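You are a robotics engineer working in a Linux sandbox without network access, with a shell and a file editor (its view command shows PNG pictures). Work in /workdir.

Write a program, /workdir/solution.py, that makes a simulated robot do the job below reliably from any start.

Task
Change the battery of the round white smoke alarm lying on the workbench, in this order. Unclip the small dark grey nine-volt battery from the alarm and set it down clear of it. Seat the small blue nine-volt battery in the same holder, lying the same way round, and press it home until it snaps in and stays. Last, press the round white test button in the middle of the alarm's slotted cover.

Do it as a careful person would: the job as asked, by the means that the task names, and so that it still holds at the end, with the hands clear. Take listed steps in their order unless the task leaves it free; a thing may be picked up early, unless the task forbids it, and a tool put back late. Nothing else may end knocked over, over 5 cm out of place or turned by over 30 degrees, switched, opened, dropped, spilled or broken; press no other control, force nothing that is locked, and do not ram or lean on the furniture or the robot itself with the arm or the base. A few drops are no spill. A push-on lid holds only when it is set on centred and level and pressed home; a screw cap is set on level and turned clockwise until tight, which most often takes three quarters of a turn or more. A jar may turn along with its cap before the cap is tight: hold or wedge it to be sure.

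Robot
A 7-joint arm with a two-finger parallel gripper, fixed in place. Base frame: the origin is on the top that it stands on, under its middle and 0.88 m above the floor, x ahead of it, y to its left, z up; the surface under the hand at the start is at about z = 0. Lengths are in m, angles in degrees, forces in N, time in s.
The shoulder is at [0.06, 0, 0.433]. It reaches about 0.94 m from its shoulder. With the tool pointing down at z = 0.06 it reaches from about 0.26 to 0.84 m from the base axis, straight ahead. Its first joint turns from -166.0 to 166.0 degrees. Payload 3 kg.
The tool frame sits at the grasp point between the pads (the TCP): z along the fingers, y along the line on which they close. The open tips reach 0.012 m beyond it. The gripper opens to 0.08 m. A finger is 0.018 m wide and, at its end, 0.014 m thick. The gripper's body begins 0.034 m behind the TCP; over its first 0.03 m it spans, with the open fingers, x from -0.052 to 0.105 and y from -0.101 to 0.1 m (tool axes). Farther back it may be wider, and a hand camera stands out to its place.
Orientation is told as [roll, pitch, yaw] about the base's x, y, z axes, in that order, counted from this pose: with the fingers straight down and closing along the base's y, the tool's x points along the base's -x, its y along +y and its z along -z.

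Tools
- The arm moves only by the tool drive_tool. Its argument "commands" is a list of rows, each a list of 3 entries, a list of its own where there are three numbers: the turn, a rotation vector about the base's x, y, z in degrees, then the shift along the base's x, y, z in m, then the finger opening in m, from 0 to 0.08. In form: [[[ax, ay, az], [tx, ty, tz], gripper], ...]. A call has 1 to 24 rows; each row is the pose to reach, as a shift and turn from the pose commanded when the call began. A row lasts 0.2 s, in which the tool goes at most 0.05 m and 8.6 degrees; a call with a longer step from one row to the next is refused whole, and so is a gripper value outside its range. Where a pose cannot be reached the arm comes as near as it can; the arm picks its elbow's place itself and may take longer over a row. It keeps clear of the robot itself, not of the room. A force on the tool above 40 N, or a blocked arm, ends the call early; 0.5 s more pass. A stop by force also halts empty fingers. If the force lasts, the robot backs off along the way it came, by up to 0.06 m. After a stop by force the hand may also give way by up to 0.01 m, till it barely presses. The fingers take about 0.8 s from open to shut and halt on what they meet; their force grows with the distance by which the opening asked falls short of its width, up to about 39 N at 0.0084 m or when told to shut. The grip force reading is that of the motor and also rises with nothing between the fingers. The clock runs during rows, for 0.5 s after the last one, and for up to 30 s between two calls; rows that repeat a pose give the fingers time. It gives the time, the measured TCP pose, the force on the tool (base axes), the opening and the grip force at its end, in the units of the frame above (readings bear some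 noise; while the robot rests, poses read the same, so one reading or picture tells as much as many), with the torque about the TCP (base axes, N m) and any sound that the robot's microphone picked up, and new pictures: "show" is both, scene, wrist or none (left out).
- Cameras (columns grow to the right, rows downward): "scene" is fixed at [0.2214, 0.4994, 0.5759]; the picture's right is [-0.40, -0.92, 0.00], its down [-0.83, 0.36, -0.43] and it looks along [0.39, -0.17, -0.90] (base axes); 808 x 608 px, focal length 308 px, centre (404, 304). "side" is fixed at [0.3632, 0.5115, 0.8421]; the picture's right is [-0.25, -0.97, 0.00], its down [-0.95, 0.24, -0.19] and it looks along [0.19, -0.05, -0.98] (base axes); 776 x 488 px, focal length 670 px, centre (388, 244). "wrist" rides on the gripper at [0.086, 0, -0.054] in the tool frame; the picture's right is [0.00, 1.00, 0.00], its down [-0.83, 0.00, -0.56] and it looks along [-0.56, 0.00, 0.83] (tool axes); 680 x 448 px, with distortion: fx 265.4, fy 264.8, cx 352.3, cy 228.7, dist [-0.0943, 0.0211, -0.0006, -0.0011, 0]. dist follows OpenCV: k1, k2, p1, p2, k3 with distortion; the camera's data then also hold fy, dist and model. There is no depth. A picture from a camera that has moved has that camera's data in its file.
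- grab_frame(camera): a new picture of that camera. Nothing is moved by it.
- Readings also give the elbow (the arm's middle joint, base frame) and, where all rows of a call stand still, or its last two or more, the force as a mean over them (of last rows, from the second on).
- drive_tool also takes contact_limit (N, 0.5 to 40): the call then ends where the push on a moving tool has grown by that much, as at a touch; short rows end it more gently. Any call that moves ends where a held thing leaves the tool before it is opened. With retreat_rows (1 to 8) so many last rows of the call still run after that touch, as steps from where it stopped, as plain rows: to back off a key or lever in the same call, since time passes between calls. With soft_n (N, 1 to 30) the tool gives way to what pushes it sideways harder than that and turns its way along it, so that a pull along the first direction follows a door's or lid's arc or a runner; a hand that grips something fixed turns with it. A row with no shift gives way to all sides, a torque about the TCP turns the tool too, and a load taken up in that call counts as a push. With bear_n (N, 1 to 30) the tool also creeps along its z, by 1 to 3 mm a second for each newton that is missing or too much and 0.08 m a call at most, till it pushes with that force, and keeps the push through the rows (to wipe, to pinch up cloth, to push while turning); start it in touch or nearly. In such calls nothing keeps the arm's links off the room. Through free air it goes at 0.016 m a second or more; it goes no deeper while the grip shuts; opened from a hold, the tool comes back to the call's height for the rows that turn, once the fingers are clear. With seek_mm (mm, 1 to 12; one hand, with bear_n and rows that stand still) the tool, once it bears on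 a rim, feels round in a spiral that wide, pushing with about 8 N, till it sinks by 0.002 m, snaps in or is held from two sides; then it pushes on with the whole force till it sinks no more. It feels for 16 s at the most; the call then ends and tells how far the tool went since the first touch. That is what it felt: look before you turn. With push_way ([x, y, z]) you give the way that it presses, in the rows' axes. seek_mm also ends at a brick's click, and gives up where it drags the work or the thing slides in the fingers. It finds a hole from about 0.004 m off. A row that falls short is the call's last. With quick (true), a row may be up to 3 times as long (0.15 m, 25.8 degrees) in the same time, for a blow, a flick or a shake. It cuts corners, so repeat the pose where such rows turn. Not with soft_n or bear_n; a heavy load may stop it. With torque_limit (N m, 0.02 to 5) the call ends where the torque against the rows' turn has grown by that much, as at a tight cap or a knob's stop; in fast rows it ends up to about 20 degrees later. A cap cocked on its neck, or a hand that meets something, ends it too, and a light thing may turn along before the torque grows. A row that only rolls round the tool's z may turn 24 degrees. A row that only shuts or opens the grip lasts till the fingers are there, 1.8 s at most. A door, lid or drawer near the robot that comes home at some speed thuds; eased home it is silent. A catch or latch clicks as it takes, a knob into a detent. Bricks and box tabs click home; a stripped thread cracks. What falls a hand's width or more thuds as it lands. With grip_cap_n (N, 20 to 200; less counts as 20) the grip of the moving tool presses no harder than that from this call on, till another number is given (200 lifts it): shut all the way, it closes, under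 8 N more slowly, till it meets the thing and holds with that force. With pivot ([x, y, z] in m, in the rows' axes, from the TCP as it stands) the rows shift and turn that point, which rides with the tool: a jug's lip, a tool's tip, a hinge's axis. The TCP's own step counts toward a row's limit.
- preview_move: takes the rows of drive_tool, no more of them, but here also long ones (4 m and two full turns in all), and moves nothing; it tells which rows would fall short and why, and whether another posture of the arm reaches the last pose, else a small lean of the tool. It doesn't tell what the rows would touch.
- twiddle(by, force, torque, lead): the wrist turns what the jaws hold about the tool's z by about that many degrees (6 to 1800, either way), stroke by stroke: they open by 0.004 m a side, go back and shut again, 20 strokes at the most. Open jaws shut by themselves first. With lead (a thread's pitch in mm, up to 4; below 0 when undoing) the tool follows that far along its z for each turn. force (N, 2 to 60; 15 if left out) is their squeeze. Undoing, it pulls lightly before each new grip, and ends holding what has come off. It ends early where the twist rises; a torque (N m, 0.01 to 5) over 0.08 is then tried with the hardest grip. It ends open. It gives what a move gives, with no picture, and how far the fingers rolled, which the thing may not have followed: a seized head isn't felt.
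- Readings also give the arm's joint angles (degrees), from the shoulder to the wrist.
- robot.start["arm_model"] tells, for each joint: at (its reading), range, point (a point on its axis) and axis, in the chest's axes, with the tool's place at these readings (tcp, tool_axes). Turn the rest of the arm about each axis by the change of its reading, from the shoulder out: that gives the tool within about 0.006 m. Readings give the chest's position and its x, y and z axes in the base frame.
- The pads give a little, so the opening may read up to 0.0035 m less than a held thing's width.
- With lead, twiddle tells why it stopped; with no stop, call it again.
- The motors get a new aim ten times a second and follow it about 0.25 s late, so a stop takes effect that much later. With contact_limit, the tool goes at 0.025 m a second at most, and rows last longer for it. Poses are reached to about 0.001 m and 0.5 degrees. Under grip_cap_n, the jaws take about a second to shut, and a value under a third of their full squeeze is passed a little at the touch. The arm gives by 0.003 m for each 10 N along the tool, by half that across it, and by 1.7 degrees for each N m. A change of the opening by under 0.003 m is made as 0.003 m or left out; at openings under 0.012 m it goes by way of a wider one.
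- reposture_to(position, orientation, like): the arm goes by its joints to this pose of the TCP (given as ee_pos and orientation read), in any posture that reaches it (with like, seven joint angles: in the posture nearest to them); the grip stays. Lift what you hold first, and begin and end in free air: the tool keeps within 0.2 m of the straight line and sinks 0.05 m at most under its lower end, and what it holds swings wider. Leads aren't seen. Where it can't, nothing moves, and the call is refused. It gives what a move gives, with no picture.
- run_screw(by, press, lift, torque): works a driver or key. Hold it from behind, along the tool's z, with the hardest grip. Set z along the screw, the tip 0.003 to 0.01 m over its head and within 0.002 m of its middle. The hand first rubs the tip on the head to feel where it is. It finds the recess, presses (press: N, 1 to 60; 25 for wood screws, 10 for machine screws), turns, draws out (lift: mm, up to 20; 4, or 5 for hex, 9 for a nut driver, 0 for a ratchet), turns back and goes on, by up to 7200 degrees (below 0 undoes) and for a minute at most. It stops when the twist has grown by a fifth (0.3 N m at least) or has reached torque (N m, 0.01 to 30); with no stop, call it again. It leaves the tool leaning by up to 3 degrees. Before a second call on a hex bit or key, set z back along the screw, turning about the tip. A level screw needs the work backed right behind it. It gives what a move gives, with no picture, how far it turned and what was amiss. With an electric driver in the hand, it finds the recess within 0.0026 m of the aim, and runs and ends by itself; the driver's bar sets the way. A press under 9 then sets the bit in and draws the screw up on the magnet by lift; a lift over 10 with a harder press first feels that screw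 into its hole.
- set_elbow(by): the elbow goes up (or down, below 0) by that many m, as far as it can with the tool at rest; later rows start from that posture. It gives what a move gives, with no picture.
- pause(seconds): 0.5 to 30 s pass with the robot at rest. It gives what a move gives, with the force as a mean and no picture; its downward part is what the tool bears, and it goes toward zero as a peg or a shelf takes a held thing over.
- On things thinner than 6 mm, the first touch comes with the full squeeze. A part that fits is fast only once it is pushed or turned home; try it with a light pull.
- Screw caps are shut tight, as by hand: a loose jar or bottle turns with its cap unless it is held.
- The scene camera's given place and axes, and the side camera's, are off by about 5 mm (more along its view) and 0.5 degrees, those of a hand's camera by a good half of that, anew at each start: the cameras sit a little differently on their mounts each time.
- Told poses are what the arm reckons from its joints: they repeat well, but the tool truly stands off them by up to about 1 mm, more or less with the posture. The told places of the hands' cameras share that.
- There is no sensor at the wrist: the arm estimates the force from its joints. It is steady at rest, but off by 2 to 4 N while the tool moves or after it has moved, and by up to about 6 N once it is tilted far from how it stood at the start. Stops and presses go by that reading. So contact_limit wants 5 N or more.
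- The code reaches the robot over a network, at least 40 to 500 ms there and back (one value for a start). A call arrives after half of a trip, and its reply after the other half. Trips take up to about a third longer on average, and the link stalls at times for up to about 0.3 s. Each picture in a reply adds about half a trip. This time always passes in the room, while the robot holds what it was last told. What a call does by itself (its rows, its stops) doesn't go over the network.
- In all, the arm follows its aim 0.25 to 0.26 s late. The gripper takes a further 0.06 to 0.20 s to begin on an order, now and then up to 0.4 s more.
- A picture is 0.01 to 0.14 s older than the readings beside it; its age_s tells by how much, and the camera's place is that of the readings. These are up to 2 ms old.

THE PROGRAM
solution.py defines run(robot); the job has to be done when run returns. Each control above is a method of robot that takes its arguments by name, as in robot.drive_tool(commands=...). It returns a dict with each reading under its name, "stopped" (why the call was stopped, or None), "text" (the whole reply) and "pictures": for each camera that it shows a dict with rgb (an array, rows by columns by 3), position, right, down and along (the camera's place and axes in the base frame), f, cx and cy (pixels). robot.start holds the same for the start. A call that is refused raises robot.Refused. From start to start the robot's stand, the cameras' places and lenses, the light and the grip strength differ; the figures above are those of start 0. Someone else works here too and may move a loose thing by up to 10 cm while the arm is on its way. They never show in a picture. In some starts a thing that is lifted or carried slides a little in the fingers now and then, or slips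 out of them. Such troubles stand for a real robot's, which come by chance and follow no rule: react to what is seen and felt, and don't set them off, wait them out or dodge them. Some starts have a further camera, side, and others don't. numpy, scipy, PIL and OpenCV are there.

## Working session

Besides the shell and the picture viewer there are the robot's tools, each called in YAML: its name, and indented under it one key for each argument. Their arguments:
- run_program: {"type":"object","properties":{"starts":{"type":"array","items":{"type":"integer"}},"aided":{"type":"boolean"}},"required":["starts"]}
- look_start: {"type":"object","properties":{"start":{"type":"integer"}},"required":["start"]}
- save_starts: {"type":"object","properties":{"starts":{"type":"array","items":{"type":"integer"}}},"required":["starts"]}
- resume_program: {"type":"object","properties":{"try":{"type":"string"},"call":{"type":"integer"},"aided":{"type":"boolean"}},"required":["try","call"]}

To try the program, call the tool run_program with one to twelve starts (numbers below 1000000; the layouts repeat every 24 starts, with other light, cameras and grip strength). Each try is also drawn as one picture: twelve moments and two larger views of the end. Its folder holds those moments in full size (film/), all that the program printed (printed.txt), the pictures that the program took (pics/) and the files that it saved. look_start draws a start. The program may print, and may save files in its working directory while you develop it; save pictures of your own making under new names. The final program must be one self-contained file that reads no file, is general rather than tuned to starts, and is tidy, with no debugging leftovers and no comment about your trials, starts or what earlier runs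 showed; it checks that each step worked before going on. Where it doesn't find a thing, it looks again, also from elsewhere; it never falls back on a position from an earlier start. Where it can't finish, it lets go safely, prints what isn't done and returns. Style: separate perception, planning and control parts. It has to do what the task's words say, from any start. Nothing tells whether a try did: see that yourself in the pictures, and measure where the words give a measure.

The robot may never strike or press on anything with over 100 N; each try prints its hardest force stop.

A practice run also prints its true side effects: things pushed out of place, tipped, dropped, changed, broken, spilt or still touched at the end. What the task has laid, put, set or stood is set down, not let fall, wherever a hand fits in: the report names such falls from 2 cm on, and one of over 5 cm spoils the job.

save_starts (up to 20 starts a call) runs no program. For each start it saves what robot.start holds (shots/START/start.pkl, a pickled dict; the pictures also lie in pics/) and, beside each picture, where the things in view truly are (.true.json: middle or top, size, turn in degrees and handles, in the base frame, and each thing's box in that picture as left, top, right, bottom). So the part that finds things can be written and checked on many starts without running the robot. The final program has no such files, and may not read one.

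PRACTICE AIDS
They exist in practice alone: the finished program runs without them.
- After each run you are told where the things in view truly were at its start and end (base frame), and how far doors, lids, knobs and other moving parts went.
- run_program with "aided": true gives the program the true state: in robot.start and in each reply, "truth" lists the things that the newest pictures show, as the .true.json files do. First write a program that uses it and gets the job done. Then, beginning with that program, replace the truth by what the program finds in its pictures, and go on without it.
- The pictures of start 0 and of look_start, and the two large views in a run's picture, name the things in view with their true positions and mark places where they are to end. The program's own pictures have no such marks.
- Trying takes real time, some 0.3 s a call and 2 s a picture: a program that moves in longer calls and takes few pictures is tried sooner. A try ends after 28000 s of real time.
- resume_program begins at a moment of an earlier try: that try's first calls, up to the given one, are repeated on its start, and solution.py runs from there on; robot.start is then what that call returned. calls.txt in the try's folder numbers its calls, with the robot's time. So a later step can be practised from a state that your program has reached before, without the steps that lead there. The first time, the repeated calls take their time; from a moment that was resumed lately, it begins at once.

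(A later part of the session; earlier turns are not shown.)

```bash
cd /workdir && head -100 runs/012_start0/printed.txt | cut -c1-230
```

```text
#1 0.9 survey>search_alarm>look_around>look [0.402, 0.384, 0.2647] [0.0, 0.0, 0.0] F [-0.1, 0.1, 0.1] g 0.08  
       [('smo', [0.537, 0.509, 0.017], -135.0, 0), ('old', [0.556, 0.491, 0.031], -135.0, 0), ('new', [0.594, 0.622, 0.009], 135.0, 0)]
#2 None survey>search_alarm>look_around None None F None g None  {'taken': ''}
       [('smo', [0.537, 0.509, 0.017], -135.0, 0), ('old', [0.556, 0.491, 0.031], -135.0, 0), ('new', [0.594, 0.622, 0.009], 135.0, 0)]
#3 None survey>search_alarm>look_around None None F None g None  {'taken': ''}
       [('smo', [0.537, 0.509, 0.017], -135.0, 0), ('old', [0.556, 0.491, 0.031], -135.0, 0), ('new', [0.594, 0.622, 0.009], 135.0, 0)]
#4 4.5 survey>search_alarm>hop>rise>move [0.4019, 0.3842, 0.2903] [0.0, 0.0, 0.0] F [-2.2, -1.2, 0.2] g 0.08  
#5 6.5 survey>search_alarm>hop>move [0.5401, 0.5136, 0.2894] [-0.2, 0.1, 47.3] F [-2.0, -0.6, 1.1] g 0.08  
#6 7.4 survey>search_alarm>look [0.5397, 0.5134, 0.2895] [-0.2, -0.1, 47.0] F [-2.4, -1.0, 0.4] g 0.08  
       [('smo', [0.537, 0.509, 0.017], -135.0, 0), ('old', [0.556, 0.491, 0.031], -135.0, 0), ('new', [0.594, 0.622, 0.009], 135.0, 0)]
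lead 0.6788566
#7 10.3 survey>search_alarm>look_from>hop>move [0.5341, 0.5073, 0.1803] [0.3, 0.0, 47.0] F [-1.4, 0.8, -0.7] g 0.08  
#8 11.3 survey>search_alarm>look_from>look [0.5341, 0.507, 0.1803] [0.3, 0.0, 47.0] F [-1.6, 0.9, -0.6] g 0.08  
       [('smo', [0.537, 0.509, 0.017], -135.0, 0), ('old', [0.556, 0.491, 0.031], -135.0, 0), ('new', [0.594, 0.622, 0.009], 135.0, 0)]
#9 15.3 survey>look_from>hop>move [0.5376, 0.5105, 0.1805] [-0.3, 0.0, 136.9] F [-1.0, 0.0, -1.4] g 0.08  
#10 16.7 survey>look_from>hop>move [0.5367, 0.5099, 0.14] [0.1, 0.1, 136.7] F [-1.0, 0.8, -0.1] g 0.08  
#11 17.7 survey>look_from>look [0.5367, 0.5098, 0.1395] [0.1, 0.1, 136.7] F [-1.4, 0.9, -0.5] g 0.08  
       [('smo', [0.537, 0.509, 0.017], -135.0, 0), ('old', [0.556, 0.491, 0.031], -135.0, 0), ('new', [0.594, 0.622, 0.009], 135.0, 0)]
#12 21.0 survey>look_from>hop>move [0.5372, 0.5097, 0.1395] [0.3, 0.2, 47.0] F [-2.0, 0.4, 0.7] g 0.08  
#13 22.4 survey>look_from>hop>move [0.5363, 0.51, 0.0906] [-0.2, 0.0, 47.2] F [0.6, -1.1, -0.5] g 0.08  
#14 23.4 survey>look_from>look [0.5361, 0.5099, 0.0904] [-0.2, -0.1, 47.2] F [0.6, -1.1, -0.6] g 0.08  
       [('smo', [0.537, 0.509, 0.017], -135.0, 0), ('old', [0.556, 0.491, 0.031], -135.0, 0), ('new', [0.594, 0.622, 0.009], 135.0, 0)]
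#15 24.9 survey>look_from>hop>rise>move [0.5362, 0.5093, 0.1396] [-0.2, -0.1, 47.2] F [-1.5, -1.2, -1.6] g 0.08  
#16 28.1 survey>look_from>hop>move [0.5372, 0.5103, 0.1404] [0.1, -0.3, -43.5] F [-1.2, 1.4, -0.4] g 0.08  
#17 29.1 survey>look_from>look [0.5371, 0.5105, 0.1405] [0.1, -0.3, -43.2] F [-1.2, 1.0, -0.8] g 0.08  
       [('smo', [0.537, 0.509, 0.017], -135.0, 0), ('old', [0.556, 0.491, 0.031], -135.0, 0), ('new', [0.594, 0.622, 0.009], 135.0, 0)]
calibrated [-0.8  -0.16 -1.38  0.05 -0.05 -0.  ] 0.14843061530273693
#18 31.4 remove_old>unclip>fingers [0.5371, 0.5105, 0.1404] [0.1, -0.3, -43.3] F [-1.2, 1.0, -0.7] g 0.058  
#19 32.4 remove_old>unclip>hover>look_from>hop>move [0.5545, 0.4902, 0.1402] [-0.1, 0.2, -45.2] F [1.4, -0.7, -0.9] g 0.058  
#20 34.0 remove_old>unclip>hover>look_from>hop>move [0.5559, 0.4897, 0.0698] [-0.3, 0.2, -45.7] F [-0.9, 0.4, 0.7] g 0.058  
#21 34.9 remove_old>unclip>hover>look_from>look [0.5556, 0.4896, 0.0697] [-0.2, 0.2, -45.7] F [-1.0, 0.4, 0.2] g 0.058  
       [('smo', [0.537, 0.509, 0.017], -135.0, 0), ('old', [0.556, 0.491, 0.031], -135.0, 0), ('new', [0.594, 0.622, 0.009], 135.0, 0)]
#22 36.1 remove_old>unclip>settle>move [0.5555, 0.4892, 0.0573] [0.3, -0.2, -45.3] F [-0.9, -0.8, 1.3] g 0.058  
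#23 37.0 remove_old>unclip>settle>move [0.5545, 0.4909, 0.057] [0.3, -0.1, -45.3] F [-0.6, -0.7, 0.7] g 0.058  
#24 38.5 remove_old>unclip>move [0.556, 0.4902, 0.041] [-0.4, 0.2, -45.3] F [0.2, 0.0, -1.9] g 0.058  
#25 40.5 remove_old>unclip>fingers [0.5557, 0.4901, 0.041] [-0.4, 0.2, -45.3] F [0.9, 0.0, -1.5] g 0.0441  
#26 41.9 remove_old>unclip>fingers [0.5557, 0.4901, 0.0409] [-0.4, 0.2, -45.3] F [0.7, 0.2, -1.6] g 0.049  
#27 43.9 remove_old>unclip>touch>move [0.5557, 0.4896, 0.0346] [-0.3, 0.2, -45.3] F [-0.7, 0.6, -0.7] g 0.049 stopped in row 6: the force on the tool changed by as much as was asked; the commanded pos 
#28 45.9 remove_old>unclip>fingers [0.5558, 0.4896, 0.0348] [-0.3, 0.2, -45.3] F [0.0, 0.7, -1.3] g 0.0444  
#29 47.0 remove_old>unclip>move [0.5564, 0.4906, 0.0348] [-0.3, 0.2, -45.3] F [0.4, 0.0, 5.5] g 0.0444  
#30 48.3 remove_old>unclip [0.5561, 0.4916, 0.0349] [0.0, -2.8, -45.4] F [0.3, 0.6, 5.3] g 0.0444  {'heard': 'pop'}
#31 49.4 remove_old>unclip>move [0.5543, 0.4884, 0.0386] [-0.6, 0.0, -45.3] F [-0.3, -0.3, -2.7] g 0.0444  
#32 50.4 remove_old>unclip>look [0.5545, 0.4886, 0.0388] [-0.6, 0.0, -45.3] F [-0.3, -0.3, -2.8] g 0.0444  
       [('smo', [0.535, 0.509, 0.017], -136.0, 0), ('old', [0.554, 0.489, 0.035], -136.0, 2), ('new', [0.594, 0.622, 0.009], 135.0, 0)]
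after rocking ['pop'] (array([ 0.5526,  0.4893, -0.0002]), np.float64(0.20216839661846175))
#33 51.5 remove_old>rise>move [0.5548, 0.489, 0.0472] [-0.6, 0.0, -45.3] F [-0.6, -1.5, -2.2] g 0.0444  
#34 53.9 remove_old>set_down>move [0.4367, 0.4091, 0.0465] [-0.1, 0.1, -46.3] F [-0.4, 0.7, -0.7] g 0.0444  
#35 55.1 remove_old>set_down>move [0.4377, 0.4108, 0.0208] [0.0, 0.0, -46.3] F [-1.2, 0.5, -1.6] g 0.0444  
#36 57.2 remove_old>set_down>touch>move [0.4371, 0.4105, 0.0127] [0.0, 0.0, -46.3] F [-1.3, 0.7, -1.1] g 0.0444 stopped in row 7: the force on the tool changed by as much as was asked; the commanded pos 
#37 58.5 remove_old>set_down>let_go>fingers [0.4371, 0.4105, 0.0126] [0.0, 0.0, -46.3] F [-1.4, 1.0, -1.6] g 0.0603  
#38 59.8 remove_old>set_down>let_go>move [0.437, 0.4102, 0.0472] [0.0, 0.1, -46.3] F [-0.8, 0.7, -2.4] g 0.0603  
#39 60.7 remove_old>look [0.4374, 0.4104, 0.0472] [0.0, 0.0, -46.3] F [-1.1, 0.9, -2.2] g 0.0603  
       [('smo', [0.535, 0.509, 0.017], -136.0, 0), ('old', [0.437, 0.411, 0.009], -137.0, 0), ('new', [0.594, 0.622, 0.009], 135.0, 0)]
#40 62.1 seat_new>take>fingers [0.4373, 0.4104, 0.0472] [0.0, 0.0, -46.3] F [-1.0, 0.9, -2.2] g 0.0603  
#41 64.2 seat_new>take>look_from>hop>rise>move [0.4371, 0.4102, 0.2907] [0.0, 0.0, -46.3] F [-2.7, 2.7, -0.6] g 0.0603  
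#42 69.2 seat_new>take>look_from>hop>move [0.5265, 0.5301, 0.2899] [0.0, 11.4, 108.7] F [-2.2, 0.1, -1.1] g 0.0603  
#43 73.1 seat_new>take>look_from>hop>move [0.5927, 0.6188, 0.2891] [0.2, 20.1, -134.8] F [-2.1, -0.1, 0.3] g 0.0603  
#44 76.3 seat_new>take>look_from>hop>move [0.5927, 0.6196, 0.0627] [-0.4, 19.9, -135.1] F [-1.0, 1.2, -0.5] g 0.0603  
#45 77.2 seat_new>take>look_from>look [0.5926, 0.6192, 0.0623] [-0.4, 19.8, -135.1] F [-0.7, 1.3, -0.8] g 0.0603  
       [('smo', [0.535, 0.509, 0.017], -136.0, 0), ('new', [0.594, 0.622, 0.009], 135.0, 0), ('old', [0.437, 0.411, 0.009], -137.0, 0)]
#46 78.6 seat_new>take>settle>move [0.5913, 0.6199, 0.0395] [0.1, 20.0, -135.0] F [-0.4, -0.1, 0.0] g 0.0603  
#47 79.6 seat_new>take>settle>move [0.5915, 0.6184, 0.038] [0.1, 20.0, -135.5] F [0.0, -0.6, -0.3] g 0.0603  
#48 81.2 seat_new>take>move [0.5907, 0.6191, 0.0181] [0.1, 20.0, -135.5] F [-1.8, 1.2, -0.4] g 0.0603  
#49 83.1 seat_new>take>fingers [0.5908, 0.6189, 0.0178] [0.2, 20.0, -135.4] F [-1.9, 0.8, -0.5] g 0.0444  
#50 84.5 seat_new>lay_in_holder>move [0.5908, 0.6188, 0.0611] [0.2, 20.0, -135.4] F [-1.0, -0.2, -1.2] g 0.0444  
#51 86.6 seat_new>lay_in_holder>move [0.5553, 0.4869, 0.0622] [-0.2, 0.3, -135.6] F [0.7, 0.2, -0.3] g 0.0444  
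#52 91.4 seat_new>lay_in_holder>move [0.5544, 0.4874, 0.0621] [-0.1, -0.2, 65.3] F [0.6, -1.2, -1.6] g 0.0444  
#53 95.0 seat_new>lay_in_holder>move [0.5539, 0.4876, 0.0617] [0.1, -0.2, -46.0] F [-0.5, 0.7, -2.7] g 0.0444  
#54 96.3 seat_new>lay_in_holder>move [0.5549, 0.4872, 0.0625] [-0.1, 19.9, -46.8] F [0.1, -0.5, -2.9] g 0.0444  
#55 97.3 seat_new>lay_in_holder>settle>move [0.5552, 0.4872, 0.0517] [0.1, 20.0, -46.1] F [-2.6, 1.1, -2.9] g 0.0444  
#56 98.3 seat_new>lay_in_holder>look [0.5553, 0.4872, 0.0517] [0.2, 20.1, -46.1] F [-2.4, 0.8, -3.2] g 0.0444  
       [('smo', [0.535, 0.509, 0.017], -136.0, 0), ('new', [0.552, 0.49, 0.043], -136.0, 0), ('old', [0.437, 0.411, 0.009], -137.0, 0)]
held [-0.0003 -0.0009 -0.0014] [  -1.7402    0.0689 -136.404 ]
#57 99.7 seat_new>lay_in_holder>settle>move [0.556, 0.4874, 0.0458] [-0.1, 18.5, -45.7] F [-2.3, 1.1, -1.0] g 0.0444  
#58 100.7 seat_new>lay_in_holder>look [0.5559, 0.4873, 0.0458] [-0.1, 18.5, -45.8] F [-2.5, 1.0, -1.1] g 0.0444  
       [('smo', [0.535, 0.509, 0.017], -136.0, 0), ('new', [0.553, 0.49, 0.037], -136.0, 2), ('old', [0.437, 0.411, 0.009], -137.0, 0)]
held [-0.0001 -0.0002  0.0002] [  -0.1497   -0.393  -136.1066]
#59 102.1 seat_new>lay_in_holder>settle>move [0.5558, 0.487, 0.0446] [0.1, 18.0, -46.2] F [-1.9, -0.1, 0.3] g 0.0444  
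#60 104.1 seat_new>lay_in_holder>touch>move [0.5563, 0.4875, 0.0418] [0.2, 18.2, -46.1] F [-2.5, -0.5, 2.1] g 0.0444 stopped in row 6: the force on the tool changed by as much as was asked; the commanded pos 
#61 105.5 seat_new>let_go>fingers [0.5557, 0.4872, 0.0416] [0.2, 18.2, -46.1] F [-2.1, 0.3, 0.5] g 0.0603  
#62 106.6 seat_new>let_go>move [0.5553, 0.487, 0.0755] [0.2, 18.2, -46.2] F [-0.9, 2.5, -2.8] g 0.0603  
#63 108.1 seat_new>hover>look_from>hop>move [0.5527, 0.4888, 0.0761] [0.1, 0.1, -46.1] F [-1.5, 0.0, 0.2] g 0.0603  
#64 109.1 seat_new>hover>look_from>look [0.5528, 0.4887, 0.076] [0.1, -0.1, -46.1] F [-1.5, -0.3, -0.5] g 0.0603  
       [('smo', [0.535, 0.509, 0.017], -136.0, 0), ('new', [0.553, 0.49, 0.032], -136.0, 0), ('old', [0.437, 0.411, 0.009], -137.0, 0)]
laid [-0.0007 -0.0001  0.001 ] [ 0.     -0.     -0.0138]
#65 111.1 seat_new>press>fingers [0.5528, 0.4887, 0.076] [0.1, -0.1, -46.1] F [-1.6, -0.4, -0.5] g 0.0  
#66 112.1 seat_new>press>settle>move [0.5517, 0.4902, 0.0585] [-0.1, 0.3, -46.6] F [-1.5, 0.1, 0.8] g 0.0  
#67 113.1 seat_new>press>settle>move [0.5529, 0.4894, 0.059] [0.1, -0.1, -46.6] F [-1.3, 0.6, 0.9] g 0.0  
#68 115.2 seat_new>press>touch>move [0.5535, 0.4902, 0.0532] [0.1, -0.1, -46.6] F [-2.6, -1.0, -1.1] g 0.0 stopped in row 6: the force on the tool changed by as much as was asked; the commanded pos 
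#69 116.3 seat_new>press [0.5524, 0.4896, 0.0531] [0.3, -0.1, -46.6] F [-1.0, 0.0, 1.5] g 0.0  
#70 117.5 seat_new>press [0.5528, 0.4898, 0.053] [-0.2, 0.1, -46.1] F [-1.7, -1.3, 4.6] g 0.0  
#71 118.7 seat_new>press [0.5531, 0.4899, 0.0529] [0.1, 0.1, -46.6] F [-2.4, -2.7, 8.3] g 0.0  
#72 119.9 seat_new>press [0.5532, 0.4902, 0.0529] [0.0, -0.1, -46.7] F [-3.2, -2.6, 12.3] g 0.0  
#73 121.0 seat_new>press [0.5528, 0.4902, 0.052] [0.1, -0.1, -46.7] F [-1.1, -1.9, 12.4] g 0.0  {'heard': 'snap'}
#74 123.0 seat_new>move [0.5501, 0.4884, 0.078] [-0.4, -0.1, -46.6] F [-1.1, 0.7, -1.3] g 0.0  
#75 124.0 test_alarm>hover>look_from>hop>move [0.5518, 0.4892, 0.0754] [0.1, 0.1, -46.1] F [-1.2, 0.6, -0.4] g 0.0  
#76 125.0 test_alarm>hover>look_from>look [0.5518, 0.489, 0.0755] [0.1, 0.1, -46.1] F [-1.2, 0.7, -0.5] g 0.0  
       [('smo', [0.532, 0.507, 0.017], -136.0, 0), ('new', [0.55, 0.489, 0.031], -136.0, 0), ('old', [0.437, 0.411, 0.009], -137.0, 0)]
#77 126.5 test_alarm>move [0.5137, 0.5252, 0.0749] [0.1, 0.0, -46.3] F [0.6, -0.2, 1.0] g 0.0  
#78 127.5 test_alarm>press>settle>move [0.5138, 0.5261, 0.0565] [0.2, 0.0, -46.7] F [0.4, -0.8, -2.1] g 0.0  
```

View /workdir/runs/012_start0/film.png

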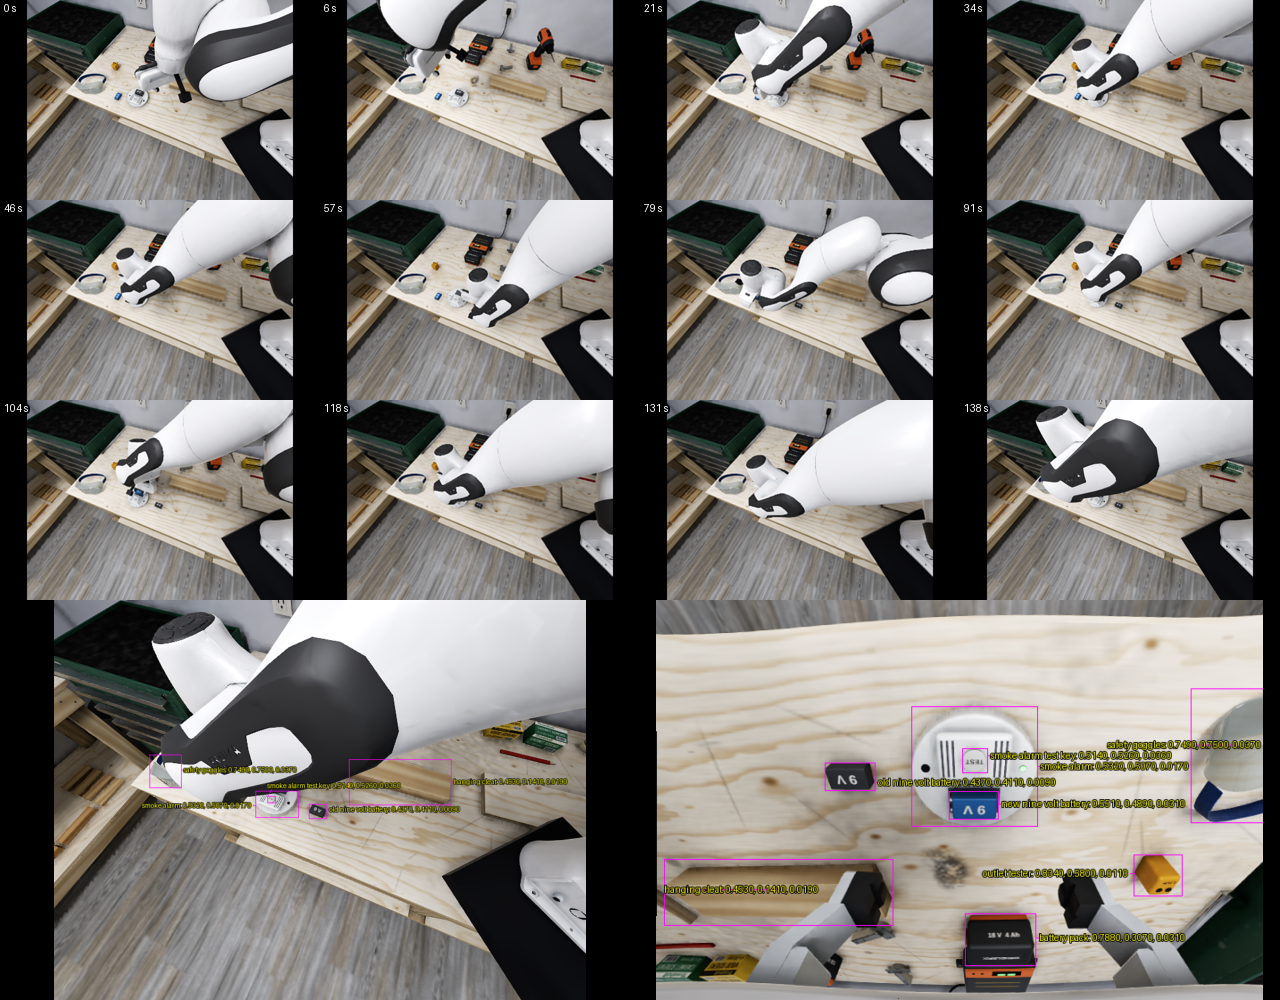

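run_program:
  starts: [1,2,3,4,5,6,7,8,9,10,11,12]
  aided: true

```text
start 1: the program ran to its end; ended at 125 s after 83 calls; force stops 0; side effects: none; picture: runs/013_start1/film.png
truly, at the start (base frame, m): smoke alarm middle [0.502, 0.544, 0.017], turned -135.0 degrees; smoke alarm test key middle [0.484, 0.563, 0.036], slid to -0.0 (shut 0.0, open 0.002); hanging cleat middle [0.417, 0.177, 0.019], turned -132.0 degrees; old nine volt battery middle [0.521, 0.526, 0.031], turned -135.0 degrees; cup hinge middle [0.593, 0.148, 0.01], turned -105.0 degrees; cordless drill chuck middle [0.484, -0.015, 0.19], turned to 0.0 degrees (shut 0.0, open 360.0); new nine volt battery middle [0.559, 0.657, 0.009], turned 135.0 degrees; cordless drill trigger middle [0.524, -0.033, 0.145], slid to -0.0 (shut 0.0, open 0.008); battery pack middle [0.752, 0.342, 0.031], turned -135.0 degrees
truly, at the end (base frame, m): smoke alarm middle [0.501, 0.542, 0.017], turned -137.0 degrees; smoke alarm test key middle [0.483, 0.561, 0.036], slid to -0.0 (shut 0.0, open 0.002); new nine volt battery middle [0.519, 0.523, 0.031], turned -137.0 degrees; old nine volt battery middle [0.389, 0.432, 0.009], turned -137.0 degrees; safety goggles middle [0.714, 0.785, 0.037], turned -115.0 degrees; outlet tester middle [0.799, 0.615, 0.011], turned -135.0 degrees; battery pack middle [0.752, 0.342, 0.031], turned -135.0 degrees; hanging cleat middle [0.417, 0.177, 0.019], turned -132.0 degrees
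truly, parts that move: smoke alarm test key slides from 0 (shut) to 2 (open) mm: -0 at the start, -0 to 2 on the way, -0 at the end; cordless drill chuck turns from 0 (shut) to 360 (open) degrees: 0 at the start, 0 to 0 on the way, 0 at the end; cordless drill trigger slides from 0 (shut) to 8 (open) mm: -0 at the start, -0 to -0 on the way, -0 at the end
 0.0601  
       [('smo', [0.5, 0.543, 0.017], -137.0, 0), ('new', [0.518, 0.524, 0.032], -137.0, 0), ('old', [0.389, 0.432, 0.009], -137.0, 0)]
laid [-0.0006  0.      0.001 ] [ 0.     -0.     -0.5449]
#65 102.0 seat_new>press>fingers [0.5184, 0.5228, 0.0743] [0.2, 0.0, -47.3] F [-0.4, 0.5, -0.5] g 0.0  
#66 102.9 seat_new>press>settle>move [0.5192, 0.5239, 0.0601] [0.1, 0.0, -46.8] F [-0.7, 0.6, -0.4] g 0.0  
#67 103.7 seat_new>press>settle>move [0.5182, 0.5231, 0.0582] [0.0, -0.1, -46.8] F [-0.1, 1.2, -0.1] g 0.0  
#68 105.3 seat_new>press>touch>move [0.5189, 0.5231, 0.0536] [0.0, -0.1, -46.8] F [0.1, -0.2, 1.0] g 0.0 stopped in row 5: the force on the tool changed by as much as was asked; the commanded pos 
#69 106.3 seat_new>press [0.519, 0.5239, 0.0534] [0.0, -0.1, -46.8] F [-0.8, -2.0, 4.5] g 0.0  
#70 107.3 seat_new>press [0.519, 0.524, 0.0533] [0.1, -0.1, -46.8] F [-1.1, -2.5, 8.0] g 0.0  
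#71 108.4 seat_new>press [0.5193, 0.5243, 0.0533] [-0.2, 0.1, -46.8] F [-1.4, -3.4, 12.7] g 0.0  
#72 109.4 seat_new>press [0.5193, 0.5242, 0.0532] [0.1, 0.1, -46.8] F [-1.5, -2.4, 15.6] g 0.0  
#73 110.5 seat_new>press [0.5193, 0.5239, 0.0523] [0.1, 0.0, -46.8] F [-2.3, -2.7, 17.9] g 0.0  {'heard': 'snap'}
#74 112.3 seat_new>move [0.517, 0.5221, 0.0785] [-0.2, 0.1, -46.8] F [0.0, 0.7, -1.3] g 0.0  
#75 113.1 test_alarm>hover>look_from>hop>move [0.5187, 0.5226, 0.0746] [-0.2, 0.0, -46.9] F [-1.5, -0.5, -0.1] g 0.0  
#76 114.0 test_alarm>hover>look_from>look [0.5186, 0.5229, 0.0748] [-0.2, 0.1, -46.8] F [-1.3, -0.8, -0.4] g 0.0  
       [('smo', [0.5, 0.543, 0.017], -137.0, 0), ('new', [0.518, 0.524, 0.031], -137.0, 0), ('old', [0.389, 0.432, 0.009], -137.0, 0)]
#77 115.3 test_alarm>move [0.4832, 0.5617, 0.075] [-0.2, 0.0, -46.9] F [-0.8, -0.8, -0.9] g 0.0  
#78 116.2 test_alarm>press>settle>move [0.4829, 0.5619, 0.056] [0.3, -0.2, -46.9] F [-0.9, 0.1, -0.2] g 0.0  
#79 118.1 test_alarm>press>touch>move [0.4831, 0.5624, 0.0495] [0.3, -0.1, -46.9] F [-1.3, -0.3, 1.7] g 0.0 stopped in row 6: the force on the tool changed by as much as was asked; the commanded pos {'heard': 'click'}
#80 120.0 test_alarm [0.4832, 0.5623, 0.049] [0.4, -0.1, -46.8] F [-2.4, 1.5, 4.4] g 0.0  
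#81 121.6 test_alarm>move [0.483, 0.5622, 0.0767] [0.3, -0.1, -46.8] F [-0.3, 1.3, -1.8] g 0.0  
#82 123.4 withdraw>rise>move [0.4832, 0.5618, 0.1797] [0.3, -0.1, -46.9] F [-0.2, 1.0, -1.1] g 0.0  
#83 125.0 withdraw>fingers [0.4833, 0.5618, 0.1797] [0.3, -0.1, -46.9] F [-0.2, 1.1, -0.9] g 0.0799

start 2: the program crashed; ended at 55 s after 38 calls; force stops 1, the hardest at 40 N; side effects: none; picture: runs/013_start2/film.png
truly, at the start (base frame, m): smoke alarm middle [0.467, 0.509, 0.017], turned -135.0 degrees; smoke alarm test key middle [0.448, 0.527, 0.036], slid to -0.0 (shut 0.0, open 0.002); hanging cleat middle [0.382, 0.141, 0.019], turned -132.0 degrees; old nine volt battery middle [0.485, 0.491, 0.031], turned -135.0 degrees; cup hinge middle [0.558, 0.113, 0.01], turned -105.0 degrees; cordless drill chuck middle [0.449, -0.05, 0.19], turned to 0.0 degrees (shut 0.0, open 360.0); battery pack middle [0.717, 0.307, 0.031], turned -135.0 degrees; cordless drill middle [0.529, -0.087, 0.141], turned 155.0 degrees; new nine volt battery middle [0.524, 0.622, 0.009], turned 135.0 degrees; battery pack middle [0.518, -0.082, 0.031], turned 155.0 degrees
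truly, at the end (base frame, m): smoke alarm middle [0.465, 0.507, 0.017], turned -136.0 degrees; smoke alarm test key middle [0.447, 0.526, 0.036], slid to -0.0 (shut 0.0, open 0.002); old nine volt battery middle [0.401, 0.435, 0.009], turned -124.0 degrees; hanging cleat middle [0.382, 0.141, 0.019], turned -132.0 degrees; new nine volt battery middle [0.524, 0.622, 0.009], turned 135.0 degrees; cup hinge middle [0.558, 0.113, 0.01], turned -105.0 degrees; battery pack middle [0.717, 0.307, 0.031], turned -135.0 degrees
truly, parts that move: smoke alarm test key slides from 0 (shut) to 2 (open) mm: -0 at the start, -0 to -0 on the way, -0 at the end; cordless drill chuck turns from 0 (shut) to 360 (open) degrees: 0 at the start, 0 to 0 on the way, 0 at the end
[0.4858, 0.4897, 0.0348] [0.1, -0.2, -45.0] F [0.8, -0.9, 2.3] g 0.0442  
#29 43.9 remove_old>unclip>move [0.4864, 0.4906, 0.0347] [0.1, -0.2, -44.9] F [-0.9, -1.4, 11.1] g 0.0442  
#30 45.0 remove_old>unclip [0.4863, 0.491, 0.035] [0.1, -2.7, -44.9] F [1.8, -1.4, 10.4] g 0.0442  {'heard': 'pop'}
#31 46.1 remove_old>unclip>move [0.4847, 0.4887, 0.0386] [0.2, -0.8, -44.9] F [2.6, -2.7, 1.7] g 0.0442  
#32 47.0 remove_old>unclip>look [0.485, 0.4892, 0.039] [0.2, -0.8, -44.9] F [3.0, -2.5, 0.7] g 0.0442  
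       [('smo', [0.465, 0.507, 0.017], -136.0, 0), ('old', [0.484, 0.49, 0.035], -135.0, 0), ('new', [0.524, 0.622, 0.009], 135.0, 0)]
after rocking ['pop'] (array([ 0.4843,  0.4882, -0.0003]), np.float64(0.25745738276955776))
#33 48.0 remove_old>rise>move [0.4854, 0.4893, 0.0472] [0.2, -0.8, -44.9] F [0.9, 0.5, 0.5] g 0.0442  
#34 50.4 remove_old>set_down>move [0.3557, 0.3966, 0.047] [-0.1, 0.0, -46.0] F [1.0, 0.0, 1.8] g 0.0145 stopped in row 9: the held thing left the tool; the commanded pose is now the measured one 
#35 51.6 remove_old>set_down>move [0.3554, 0.3952, 0.0295] [-0.1, 0.0, -46.0] F [1.7, -1.5, 2.4] g 0.0 stopped in row 2: the force on the tool passed its limit at 40 N (the readings are from af 
#36 53.2 remove_old>set_down>let_go>fingers [0.3554, 0.3952, 0.0296] [-0.1, 0.0, -46.0] F [1.7, -1.1, 1.3] g 0.0595  
#37 54.3 remove_old>set_down>let_go>move [0.3556, 0.3955, 0.0642] [-0.1, 0.0, -46.0] F [0.7, -1.8, 1.1] g 0.0595  
#38 55.2 remove_old>look [0.3556, 0.3956, 0.064] [-0.1, 0.0, -46.0] F [0.6, -1.9, 1.0] g 0.0595  
       [('smo', [0.465, 0.507, 0.017], -136.0, 0), ('old', [0.401, 0.435, 0.009], -124.0, 0), ('new', [0.524, 0.622, 0.009], 135.0, 0)]
Traceback (most recent call last):
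  File "solution.py", line 1108, in run
    _run(_Log(robot))
    ~~~~^^^^^^^^^^^^^
  File "solution.py", line 1082, in run
    steps[0][1]()
    ~~~~~~~~~~~^^
  File "solution.py", line 994, in remove_old
    held = self.take(OLD, lambda: goal)
  File "solution.py", line 907, in take
    self.search_battery(kind)
    ~~~~~~~~~~~~~~~~~~~^^^^^^
  File "solution.py", line 888, in search_battery
    places = [last.position] * bool(last) + [self.alarm.position]
              ^^^^^^^^^^^^^
AttributeError: 'NoneType' object has no attribute 'position'

start 3: the program ran to its end; ended at 123 s after 82 calls; force stops 0; side effects: none; picture: runs/013_start3/film.png
truly, at the start (base frame, m): smoke alarm middle [0.537, 0.509, 0.017], turned -135.0 degrees; smoke alarm test key middle [0.519, 0.527, 0.036], slid to -0.0 (shut 0.0, open 0.002); hanging cleat middle [0.453, 0.141, 0.019], turned -132.0 degrees; cordless drill chuck middle [0.519, -0.05, 0.19], turned to 0.0 degrees (shut 0.0, open 360.0); cordless drill trigger middle [0.56, -0.069, 0.145], slid to -0.0 (shut 0.0, open 0.008); cordless drill direction switch middle [0.586, -0.074, 0.226], slid to -0.0 (shut 0.0, open 0.013); cup hinge middle [0.629, 0.113, 0.01], turned -105.0 degrees; old nine volt battery middle [0.556, 0.491, 0.031], turned -135.0 degrees; cordless drill middle [0.599, -0.087, 0.141], turned 155.0 degrees; battery pack middle [0.589, -0.082, 0.031], turned 155.0 degrees
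truly, at the end (base frame, m): smoke alarm middle [0.535, 0.508, 0.017], turned -135.0 degrees; smoke alarm test key middle [0.516, 0.527, 0.036], slid to -0.0 (shut 0.0, open 0.002); new nine volt battery middle [0.553, 0.49, 0.031], turned -135.0 degrees; old nine volt battery middle [0.439, 0.41, 0.009], turned -135.0 degrees; safety goggles middle [0.75, 0.75, 0.037], turned -115.0 degrees; outlet tester middle [0.834, 0.58, 0.011], turned -135.0 degrees; battery pack middle [0.788, 0.307, 0.031], turned -135.0 degrees; hanging cleat middle [0.453, 0.141, 0.019], turned -132.0 degrees
truly, parts that move: smoke alarm test key slides from 0 (shut) to 2 (open) mm: -0 at the start, -0 to 2 on the way, -0 at the end; cordless drill chuck turns from 0 (shut) to 360 (open) degrees: 0 at the start, 0 to 0 on the way, 0 at the end; cordless drill trigger slides from 0 (shut) to 8 (open) mm: -0 at the start, -0 to -0 on the way, -0 at the end; cordless drill direction switch slides from 0 (shut) to 13 (open) mm: -0 at the start, -0 to -0 on the way, -0 at the end
-0.2] g 0.0603  
       [('smo', [0.536, 0.509, 0.017], -135.0, 0), ('new', [0.555, 0.491, 0.032], -135.0, 0), ('old', [0.439, 0.41, 0.009], -135.0, 0)]
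laid [-0.0004  0.0001  0.001 ] [ 0.     -0.      0.0471]
#64 98.8 seat_new>press>fingers [0.5555, 0.4888, 0.0752] [-0.4, 18.7, -45.1] F [0.0, -0.3, -0.1] g 0.0  
#65 100.2 seat_new>press>settle>move [0.5561, 0.4896, 0.0592] [-0.1, 0.1, -44.8] F [0.5, 0.7, -1.5] g 0.0  
#66 102.0 seat_new>press>touch>move [0.5565, 0.4897, 0.0521] [-0.2, 0.1, -44.8] F [0.1, -0.1, 1.1] g 0.0 stopped in row 6: the force on the tool changed by as much as was asked; the commanded pos 
#67 103.0 seat_new>press [0.5563, 0.4893, 0.0521] [0.4, 0.1, -45.3] F [0.3, -0.4, 3.7] g 0.0  
#68 104.1 seat_new>press [0.5562, 0.4897, 0.0519] [0.0, 0.1, -45.3] F [0.8, -1.4, 7.7] g 0.0  
#69 105.1 seat_new>press [0.5561, 0.4899, 0.0519] [0.1, 0.0, -45.3] F [1.1, -1.4, 10.9] g 0.0  
#70 106.1 seat_new>press [0.5561, 0.4902, 0.0518] [0.0, 0.0, -44.8] F [1.3, -1.3, 14.3] g 0.0  
#71 107.1 seat_new>press [0.5564, 0.49, 0.0505] [-0.1, 0.1, -44.8] F [-0.1, -1.8, 16.4] g 0.0  {'heard': 'snap'}
#72 108.9 seat_new>move [0.5534, 0.4883, 0.0769] [-0.4, 0.0, -44.8] F [0.4, -0.8, -0.8] g 0.0  
#73 109.7 test_alarm>hover>look_from>hop>move [0.5554, 0.489, 0.0753] [0.1, 0.0, -45.3] F [-0.6, -0.3, -0.4] g 0.0  
#74 110.5 test_alarm>hover>look_from>look [0.5552, 0.489, 0.0754] [0.1, 0.0, -45.3] F [-0.5, -0.3, -0.4] g 0.0  
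       [('smo', [0.534, 0.508, 0.017], -135.0, 0), ('new', [0.553, 0.49, 0.031], -135.0, 0), ('old', [0.439, 0.41, 0.009], -135.0, 0)]
#75 111.9 test_alarm>move [0.5166, 0.5257, 0.0747] [0.1, -0.1, -45.3] F [0.1, -1.0, -0.4] g 0.0  
#76 112.7 test_alarm>press>settle>move [0.5167, 0.5259, 0.0566] [0.1, 0.0, -45.3] F [-0.2, 0.6, -1.1] g 0.0  
#77 113.5 test_alarm>press>settle>move [0.5163, 0.5256, 0.0546] [0.1, 0.0, -45.3] F [-0.2, 0.5, -1.4] g 0.0  
#78 115.5 test_alarm>press>touch>move [0.5165, 0.5263, 0.0476] [0.1, 0.0, -45.3] F [0.7, -0.1, 1.2] g 0.0 stopped in row 6: the force on the tool changed by as much as was asked; the commanded pos {'heard': 'click'}
#79 117.3 test_alarm [0.5165, 0.5265, 0.047] [0.1, 0.0, -45.3] F [-0.4, -1.4, 4.1] g 0.0  
#80 119.0 test_alarm>move [0.5167, 0.5258, 0.0747] [0.1, 0.0, -45.2] F [-0.4, -0.1, -0.6] g 0.0  
#81 120.8 withdraw>rise>move [0.5168, 0.5258, 0.1803] [0.1, 0.0, -45.3] F [0.9, -0.6, -1.1] g 0.0  
#82 122.6 withdraw>fingers [0.5169, 0.5259, 0.1801] [0.1, 0.0, -45.3] F [1.0, -0.6, -0.7] g 0.0795

start 4: the program ran to its end; ended at 142 s after 85 calls; force stops 0; side effects: none; picture: runs/013_start4/film.png
truly, at the start (base frame, m): smoke alarm middle [0.502, 0.544, 0.017], turned -135.0 degrees; smoke alarm test key middle [0.484, 0.563, 0.036], slid to -0.0 (shut 0.0, open 0.002); hanging cleat middle [0.417, 0.177, 0.019], turned -132.0 degrees
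truly, at the end (base frame, m): smoke alarm middle [0.499, 0.543, 0.017], turned -137.0 degrees; smoke alarm test key middle [0.482, 0.562, 0.036], slid to -0.0 (shut 0.0, open 0.002); new nine volt battery middle [0.517, 0.524, 0.031], turned -136.0 degrees; old nine volt battery middle [0.389, 0.431, 0.009], turned -137.0 degrees; safety goggles middle [0.714, 0.785, 0.037], turned -115.0 degrees; outlet tester middle [0.799, 0.615, 0.011], turned -135.0 degrees; battery pack middle [0.752, 0.342, 0.031], turned -135.0 degrees; hanging cleat middle [0.417, 0.177, 0.019], turned -132.0 degrees
truly, parts that move: smoke alarm test key slides from 0 (shut) to 2 (open) mm: -0 at the start, -0 to 2 on the way, -0 at the end
389, 0.431, 0.009], -137.0, 0)]
laid [-0.0001  0.0001  0.001 ] [ 0.     -0.      0.3017]
#66 114.4 seat_new>press>fingers [0.5178, 0.5238, 0.0749] [0.0, 0.3, -46.3] F [-0.5, 0.0, 1.5] g 0.0  
#67 115.3 seat_new>press>settle>move [0.5178, 0.5238, 0.0598] [0.1, -0.1, -46.3] F [-1.3, 1.0, 2.2] g 0.0  
#68 116.3 seat_new>press>settle>move [0.5191, 0.5231, 0.0582] [0.0, -0.1, -46.3] F [-2.3, 0.5, 2.2] g 0.0  
#69 118.3 seat_new>press>touch>move [0.5198, 0.5238, 0.0534] [0.0, -0.1, -46.3] F [-1.9, -0.2, 1.0] g 0.0 stopped in row 6: the force on the tool changed by as much as was asked; the commanded pos 
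#70 119.4 seat_new>press [0.5181, 0.5236, 0.0533] [0.2, -0.2, -46.3] F [0.5, -0.6, 3.0] g 0.0  
#71 120.6 seat_new>press [0.5183, 0.5241, 0.0532] [0.0, 0.2, -46.4] F [-1.5, -1.1, 6.8] g 0.0  
#72 121.8 seat_new>press [0.5185, 0.5242, 0.0532] [-0.1, -0.1, -46.4] F [-2.0, -1.9, 10.9] g 0.0  
#73 123.0 seat_new>press [0.5186, 0.5242, 0.0531] [0.0, 0.0, -46.3] F [-2.2, -1.4, 13.8] g 0.0  
#74 124.1 seat_new>press [0.5186, 0.524, 0.0523] [0.0, 0.0, -46.3] F [-3.1, -2.0, 16.3] g 0.0  {'heard': 'snap'}
#75 126.1 seat_new>move [0.5169, 0.5219, 0.0784] [-0.3, 0.0, -46.3] F [-1.7, 0.6, 0.5] g 0.0  
#76 127.1 test_alarm>hover>look_from>hop>move [0.5184, 0.5237, 0.0752] [0.1, 0.2, -46.4] F [-1.8, -0.1, 2.0] g 0.0  
#77 128.0 test_alarm>hover>look_from>look [0.5182, 0.5239, 0.0753] [0.1, 0.2, -46.3] F [-1.7, -0.2, 2.1] g 0.0  
       [('smo', [0.499, 0.543, 0.017], -137.0, 0), ('new', [0.517, 0.525, 0.031], -136.0, 0), ('old', [0.389, 0.431, 0.009], -137.0, 0)]
#78 129.6 test_alarm>move [0.4815, 0.5613, 0.0751] [0.1, 0.1, -46.4] F [-1.6, 0.3, 0.7] g 0.0  
#79 130.6 test_alarm>press>settle>move [0.481, 0.5622, 0.0555] [0.1, 0.2, -46.4] F [-0.8, 0.4, 1.2] g 0.0  
#80 131.6 test_alarm>press>settle>move [0.481, 0.561, 0.0565] [0.1, 0.2, -46.3] F [-1.1, -0.8, 0.3] g 0.0  
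#81 133.9 test_alarm>press>touch>move [0.4814, 0.5619, 0.0495] [0.0, 0.0, -46.4] F [-0.7, 0.2, 1.5] g 0.0 stopped in row 6: the force on the tool changed by as much as was asked; the commanded pos {'heard': 'click'}
#82 135.8 test_alarm [0.4814, 0.5614, 0.0488] [0.0, 0.1, -46.4] F [-0.5, -1.0, 5.5] g 0.0  {'heard': 'click'}
#83 137.8 test_alarm>move [0.4813, 0.561, 0.077] [0.0, 0.1, -46.4] F [-0.1, 2.0, 0.3] g 0.0  
#84 139.8 withdraw>rise>move [0.4807, 0.5613, 0.1793] [0.0, 0.1, -46.3] F [0.5, -1.8, 1.5] g 0.0  
#85 141.8 withdraw>fingers [0.4809, 0.5614, 0.1793] [0.0, 0.1, -46.3] F [0.5, -1.7, 1.6] g 0.0793

start 5: the program crashed; ended at 114 s after 58 calls; force stops 0; side effects: none; picture: runs/013_start5/film.png
truly, at the start (base frame, m): smoke alarm middle [0.467, 0.509, 0.017], turned -135.0 degrees; smoke alarm test key middle [0.448, 0.527, 0.036], slid to -0.0 (shut 0.0, open 0.002)
truly, at the end (base frame, m): smoke alarm middle [0.465, 0.507, 0.017], turned -136.0 degrees; smoke alarm test key middle [0.447, 0.526, 0.036], slid to -0.0 (shut 0.0, open 0.002); new nine volt battery middle [0.518, 0.608, 0.009], turned 126.0 degrees; old nine volt battery middle [0.369, 0.41, 0.009], turned -136.0 degrees; battery pack middle [0.717, 0.307, 0.031], turned -135.0 degrees; outlet tester middle [0.764, 0.58, 0.011], turned -135.0 degrees; safety goggles middle [0.679, 0.75, 0.037], turned -115.0 degrees; hanging cleat middle [0.382, 0.141, 0.019], turned -132.0 degrees; cup hinge middle [0.558, 0.113, 0.01], turned -105.0 degrees
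truly, parts that move: smoke alarm test key slides from 0 (shut) to 2 (open) mm: -0 at the start, -0 to -0 on the way, -0 at the end
] F [-1.5, 1.0, 0.3] g 0.0598  
#47 91.0 seat_new>take>settle>move [0.5231, 0.6204, 0.0363] [0.0, 9.7, -134.8] F [-2.3, 0.4, -0.3] g 0.0598  
#48 92.8 seat_new>take>move [0.5228, 0.6197, 0.0167] [-0.1, 10.2, -134.8] F [-1.3, 0.1, 0.7] g 0.0598  
#49 95.1 seat_new>take>fingers [0.5228, 0.6197, 0.0168] [-0.1, 10.2, -134.8] F [-1.2, 0.1, 0.7] g 0.0443  
#50 96.6 seat_new>lay_in_holder>move [0.523, 0.6193, 0.0604] [-0.2, 10.2, -134.8] F [-1.1, 0.6, 0.0] g 0.0454  
#51 97.6 seat_new>lay_in_holder>move [0.5216, 0.6144, 0.0606] [0.0, 9.7, -134.8] F [-0.2, 0.0, 1.0] g 0.0 stopped in row 1: the held thing left the tool; the commanded pose is now the measured one 
#52 99.6 seat_new>let_go>fingers [0.5215, 0.6147, 0.0607] [0.0, 9.7, -134.8] F [-0.3, 0.4, 0.8] g 0.0594  
#53 101.0 seat_new>let_go>move [0.5218, 0.614, 0.0957] [0.0, 9.7, -134.8] F [0.1, 0.7, -0.6] g 0.0594  
#54 102.2 seat_new>hover>look_from>hop>rise>move [0.5217, 0.6141, 0.0997] [0.0, 9.7, -134.8] F [-1.1, 0.0, -0.5] g 0.0594  
#55 107.2 seat_new>hover>look_from>hop>move [0.4995, 0.5406, 0.1004] [-0.3, 3.8, 65.4] F [0.6, 1.0, -0.7] g 0.0594  
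#56 110.9 seat_new>hover>look_from>hop>move [0.4841, 0.4889, 0.1009] [-0.2, 0.1, -46.3] F [0.0, 0.9, 0.9] g 0.0594  
#57 112.3 seat_new>hover>look_from>hop>move [0.484, 0.4878, 0.0747] [0.3, -0.3, -45.5] F [0.1, 0.2, 0.2] g 0.0594  
#58 113.5 seat_new>hover>look_from>look [0.4838, 0.4878, 0.0742] [0.3, -0.2, -45.5] F [0.3, 0.2, 0.2] g 0.0594  
       [('smo', [0.465, 0.507, 0.017], -136.0, 0), ('new', [0.518, 0.608, 0.009], 126.0, 0), ('old', [0.369, 0.41, 0.009], -136.0, 0)]
Traceback (most recent call last):
  File "solution.py", line 1108, in run
    _run(_Log(robot))
    ~~~~^^^^^^^^^^^^^
  File "solution.py", line 1082, in run
    steps[0][1]()
    ~~~~~~~~~~~^^
  File "solution.py", line 1042, in seat_new
    self.lay_in_holder(self.take(NEW, lambda: self.alarm @ self.seat))
                       ~~~~~~~~~^^^^^^^^^^^^^^^^^^^^^^^^^^^^^^^^^^^^^
  File "solution.py", line 907, in take
    self.search_battery(kind)
    ~~~~~~~~~~~~~~~~~~~^^^^^^
  File "solution.py", line 888, in search_battery
    places = [last.position] * bool(last) + [self.alarm.position]
              ^^^^^^^^^^^^^
AttributeError: 'NoneType' object has no attribute 'position'

start 6: the program ran to its end; ended at 1 s after 2 calls; force stops 0; side effects: none; picture: runs/013_start6/film.png
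truly, at the start (base frame, m): smoke alarm middle [0.537, 0.509, 0.017], turned -135.0 degrees; smoke alarm test key middle [0.519, 0.528, 0.036], slid to -0.0 (shut 0.0, open 0.002); old nine volt battery middle [0.556, 0.491, 0.031], turned -135.0 degrees; hanging cleat middle [0.453, 0.141, 0.019], turned -132.0 degrees
truly, at the end (base frame, m): smoke alarm middle [0.537, 0.509, 0.017], turned -135.0 degrees; smoke alarm test key middle [0.519, 0.528, 0.036], slid to -0.0 (shut 0.0, open 0.002); old nine volt battery middle [0.556, 0.491, 0.031], turned -135.0 degrees; hanging cleat middle [0.453, 0.141, 0.019], turned -132.0 degrees
truly, parts that move: smoke alarm test key slides from 0 (shut) to 2 (open) mm: -0 at the start, -0 to -0 on the way, -0 at the end
Stopped because 0.0801 is not a number from 0 to 0.08. Not done: finding the alarm, taking the old battery out, seating the new battery, pressing the test button.
#1 1.0 withdraw>fingers [0.2592, 0.4166, 0.2889] [0.0, 0.0, 0.0] F [-0.5, 0.2, 0.1] g 0.0801

start 7: the program ran to its end; ended at 123 s after 85 calls; force stops 0; side effects: none; picture: runs/013_start7/film.png
truly, at the start (base frame, m): smoke alarm middle [0.502, 0.544, 0.017], turned -135.0 degrees; smoke alarm test key middle [0.484, 0.563, 0.036], slid to -0.0 (shut 0.0, open 0.002)
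truly, at the end (base frame, m): smoke alarm middle [0.498, 0.544, 0.017], turned -136.0 degrees; smoke alarm test key middle [0.48, 0.562, 0.036], slid to -0.0 (shut 0.0, open 0.002); new nine volt battery middle [0.517, 0.525, 0.031], turned -136.0 degrees; old nine volt battery middle [0.402, 0.445, 0.009], turned -136.0 degrees; safety goggles middle [0.714, 0.785, 0.037], turned -115.0 degrees; outlet tester middle [0.799, 0.615, 0.011], turned -135.0 degrees; battery pack middle [0.752, 0.342, 0.031], turned -135.0 degrees; hanging cleat middle [0.417, 0.177, 0.019], turned -132.0 degrees
truly, parts that move: smoke alarm test key slides from 0 (shut) to 2 (open) mm: -0 at the start, -0 to 2 on the way, -0 at the end
old', [0.402, 0.445, 0.009], -136.0, 0)]
laid [-0.0001  0.0004  0.001 ] [ 0.     -0.     -0.0012]
#66 99.5 seat_new>press>fingers [0.5197, 0.5241, 0.0754] [-0.1, 0.2, -45.7] F [-0.2, -0.5, 1.2] g 0.0  
#67 100.3 seat_new>press>settle>move [0.5186, 0.5256, 0.0581] [-0.3, -0.3, -46.2] F [0.5, -0.4, 0.4] g 0.0  
#68 101.1 seat_new>press>settle>move [0.5199, 0.5248, 0.0596] [-0.1, 0.2, -45.7] F [0.0, -0.4, -0.1] g 0.0  
#69 102.7 seat_new>press>touch>move [0.5192, 0.5247, 0.0533] [-0.1, 0.2, -45.7] F [1.8, -0.1, 0.6] g 0.0 stopped in row 5: the force on the tool changed by as much as was asked; the commanded pos 
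#70 103.7 seat_new>press [0.5204, 0.5256, 0.0528] [0.4, 0.0, -45.7] F [-0.4, -1.3, 4.0] g 0.0  
#71 104.7 seat_new>press [0.5201, 0.5256, 0.0528] [0.1, 0.1, -46.2] F [1.4, -0.6, 7.9] g 0.0  
#72 105.7 seat_new>press [0.5201, 0.5257, 0.0527] [0.2, -0.1, -45.8] F [1.1, -0.7, 11.0] g 0.0  
#73 106.7 seat_new>press [0.5199, 0.5256, 0.0526] [0.3, -0.1, -45.8] F [1.6, -0.7, 14.3] g 0.0  
#74 107.6 seat_new>press [0.5198, 0.525, 0.052] [0.0, 0.0, -45.8] F [2.9, 0.0, 15.7] g 0.0  {'heard': 'snap'}
#75 109.4 seat_new>move [0.5169, 0.5228, 0.078] [-0.6, 0.1, -45.8] F [0.5, -0.7, 0.2] g 0.0  
#76 110.2 test_alarm>hover>look_from>hop>move [0.5189, 0.5248, 0.075] [-0.2, -0.2, -45.8] F [0.6, -0.7, 0.4] g 0.0  
#77 111.1 test_alarm>hover>look_from>look [0.5188, 0.5249, 0.075] [-0.2, -0.1, -45.8] F [0.4, -0.6, 0.4] g 0.0  
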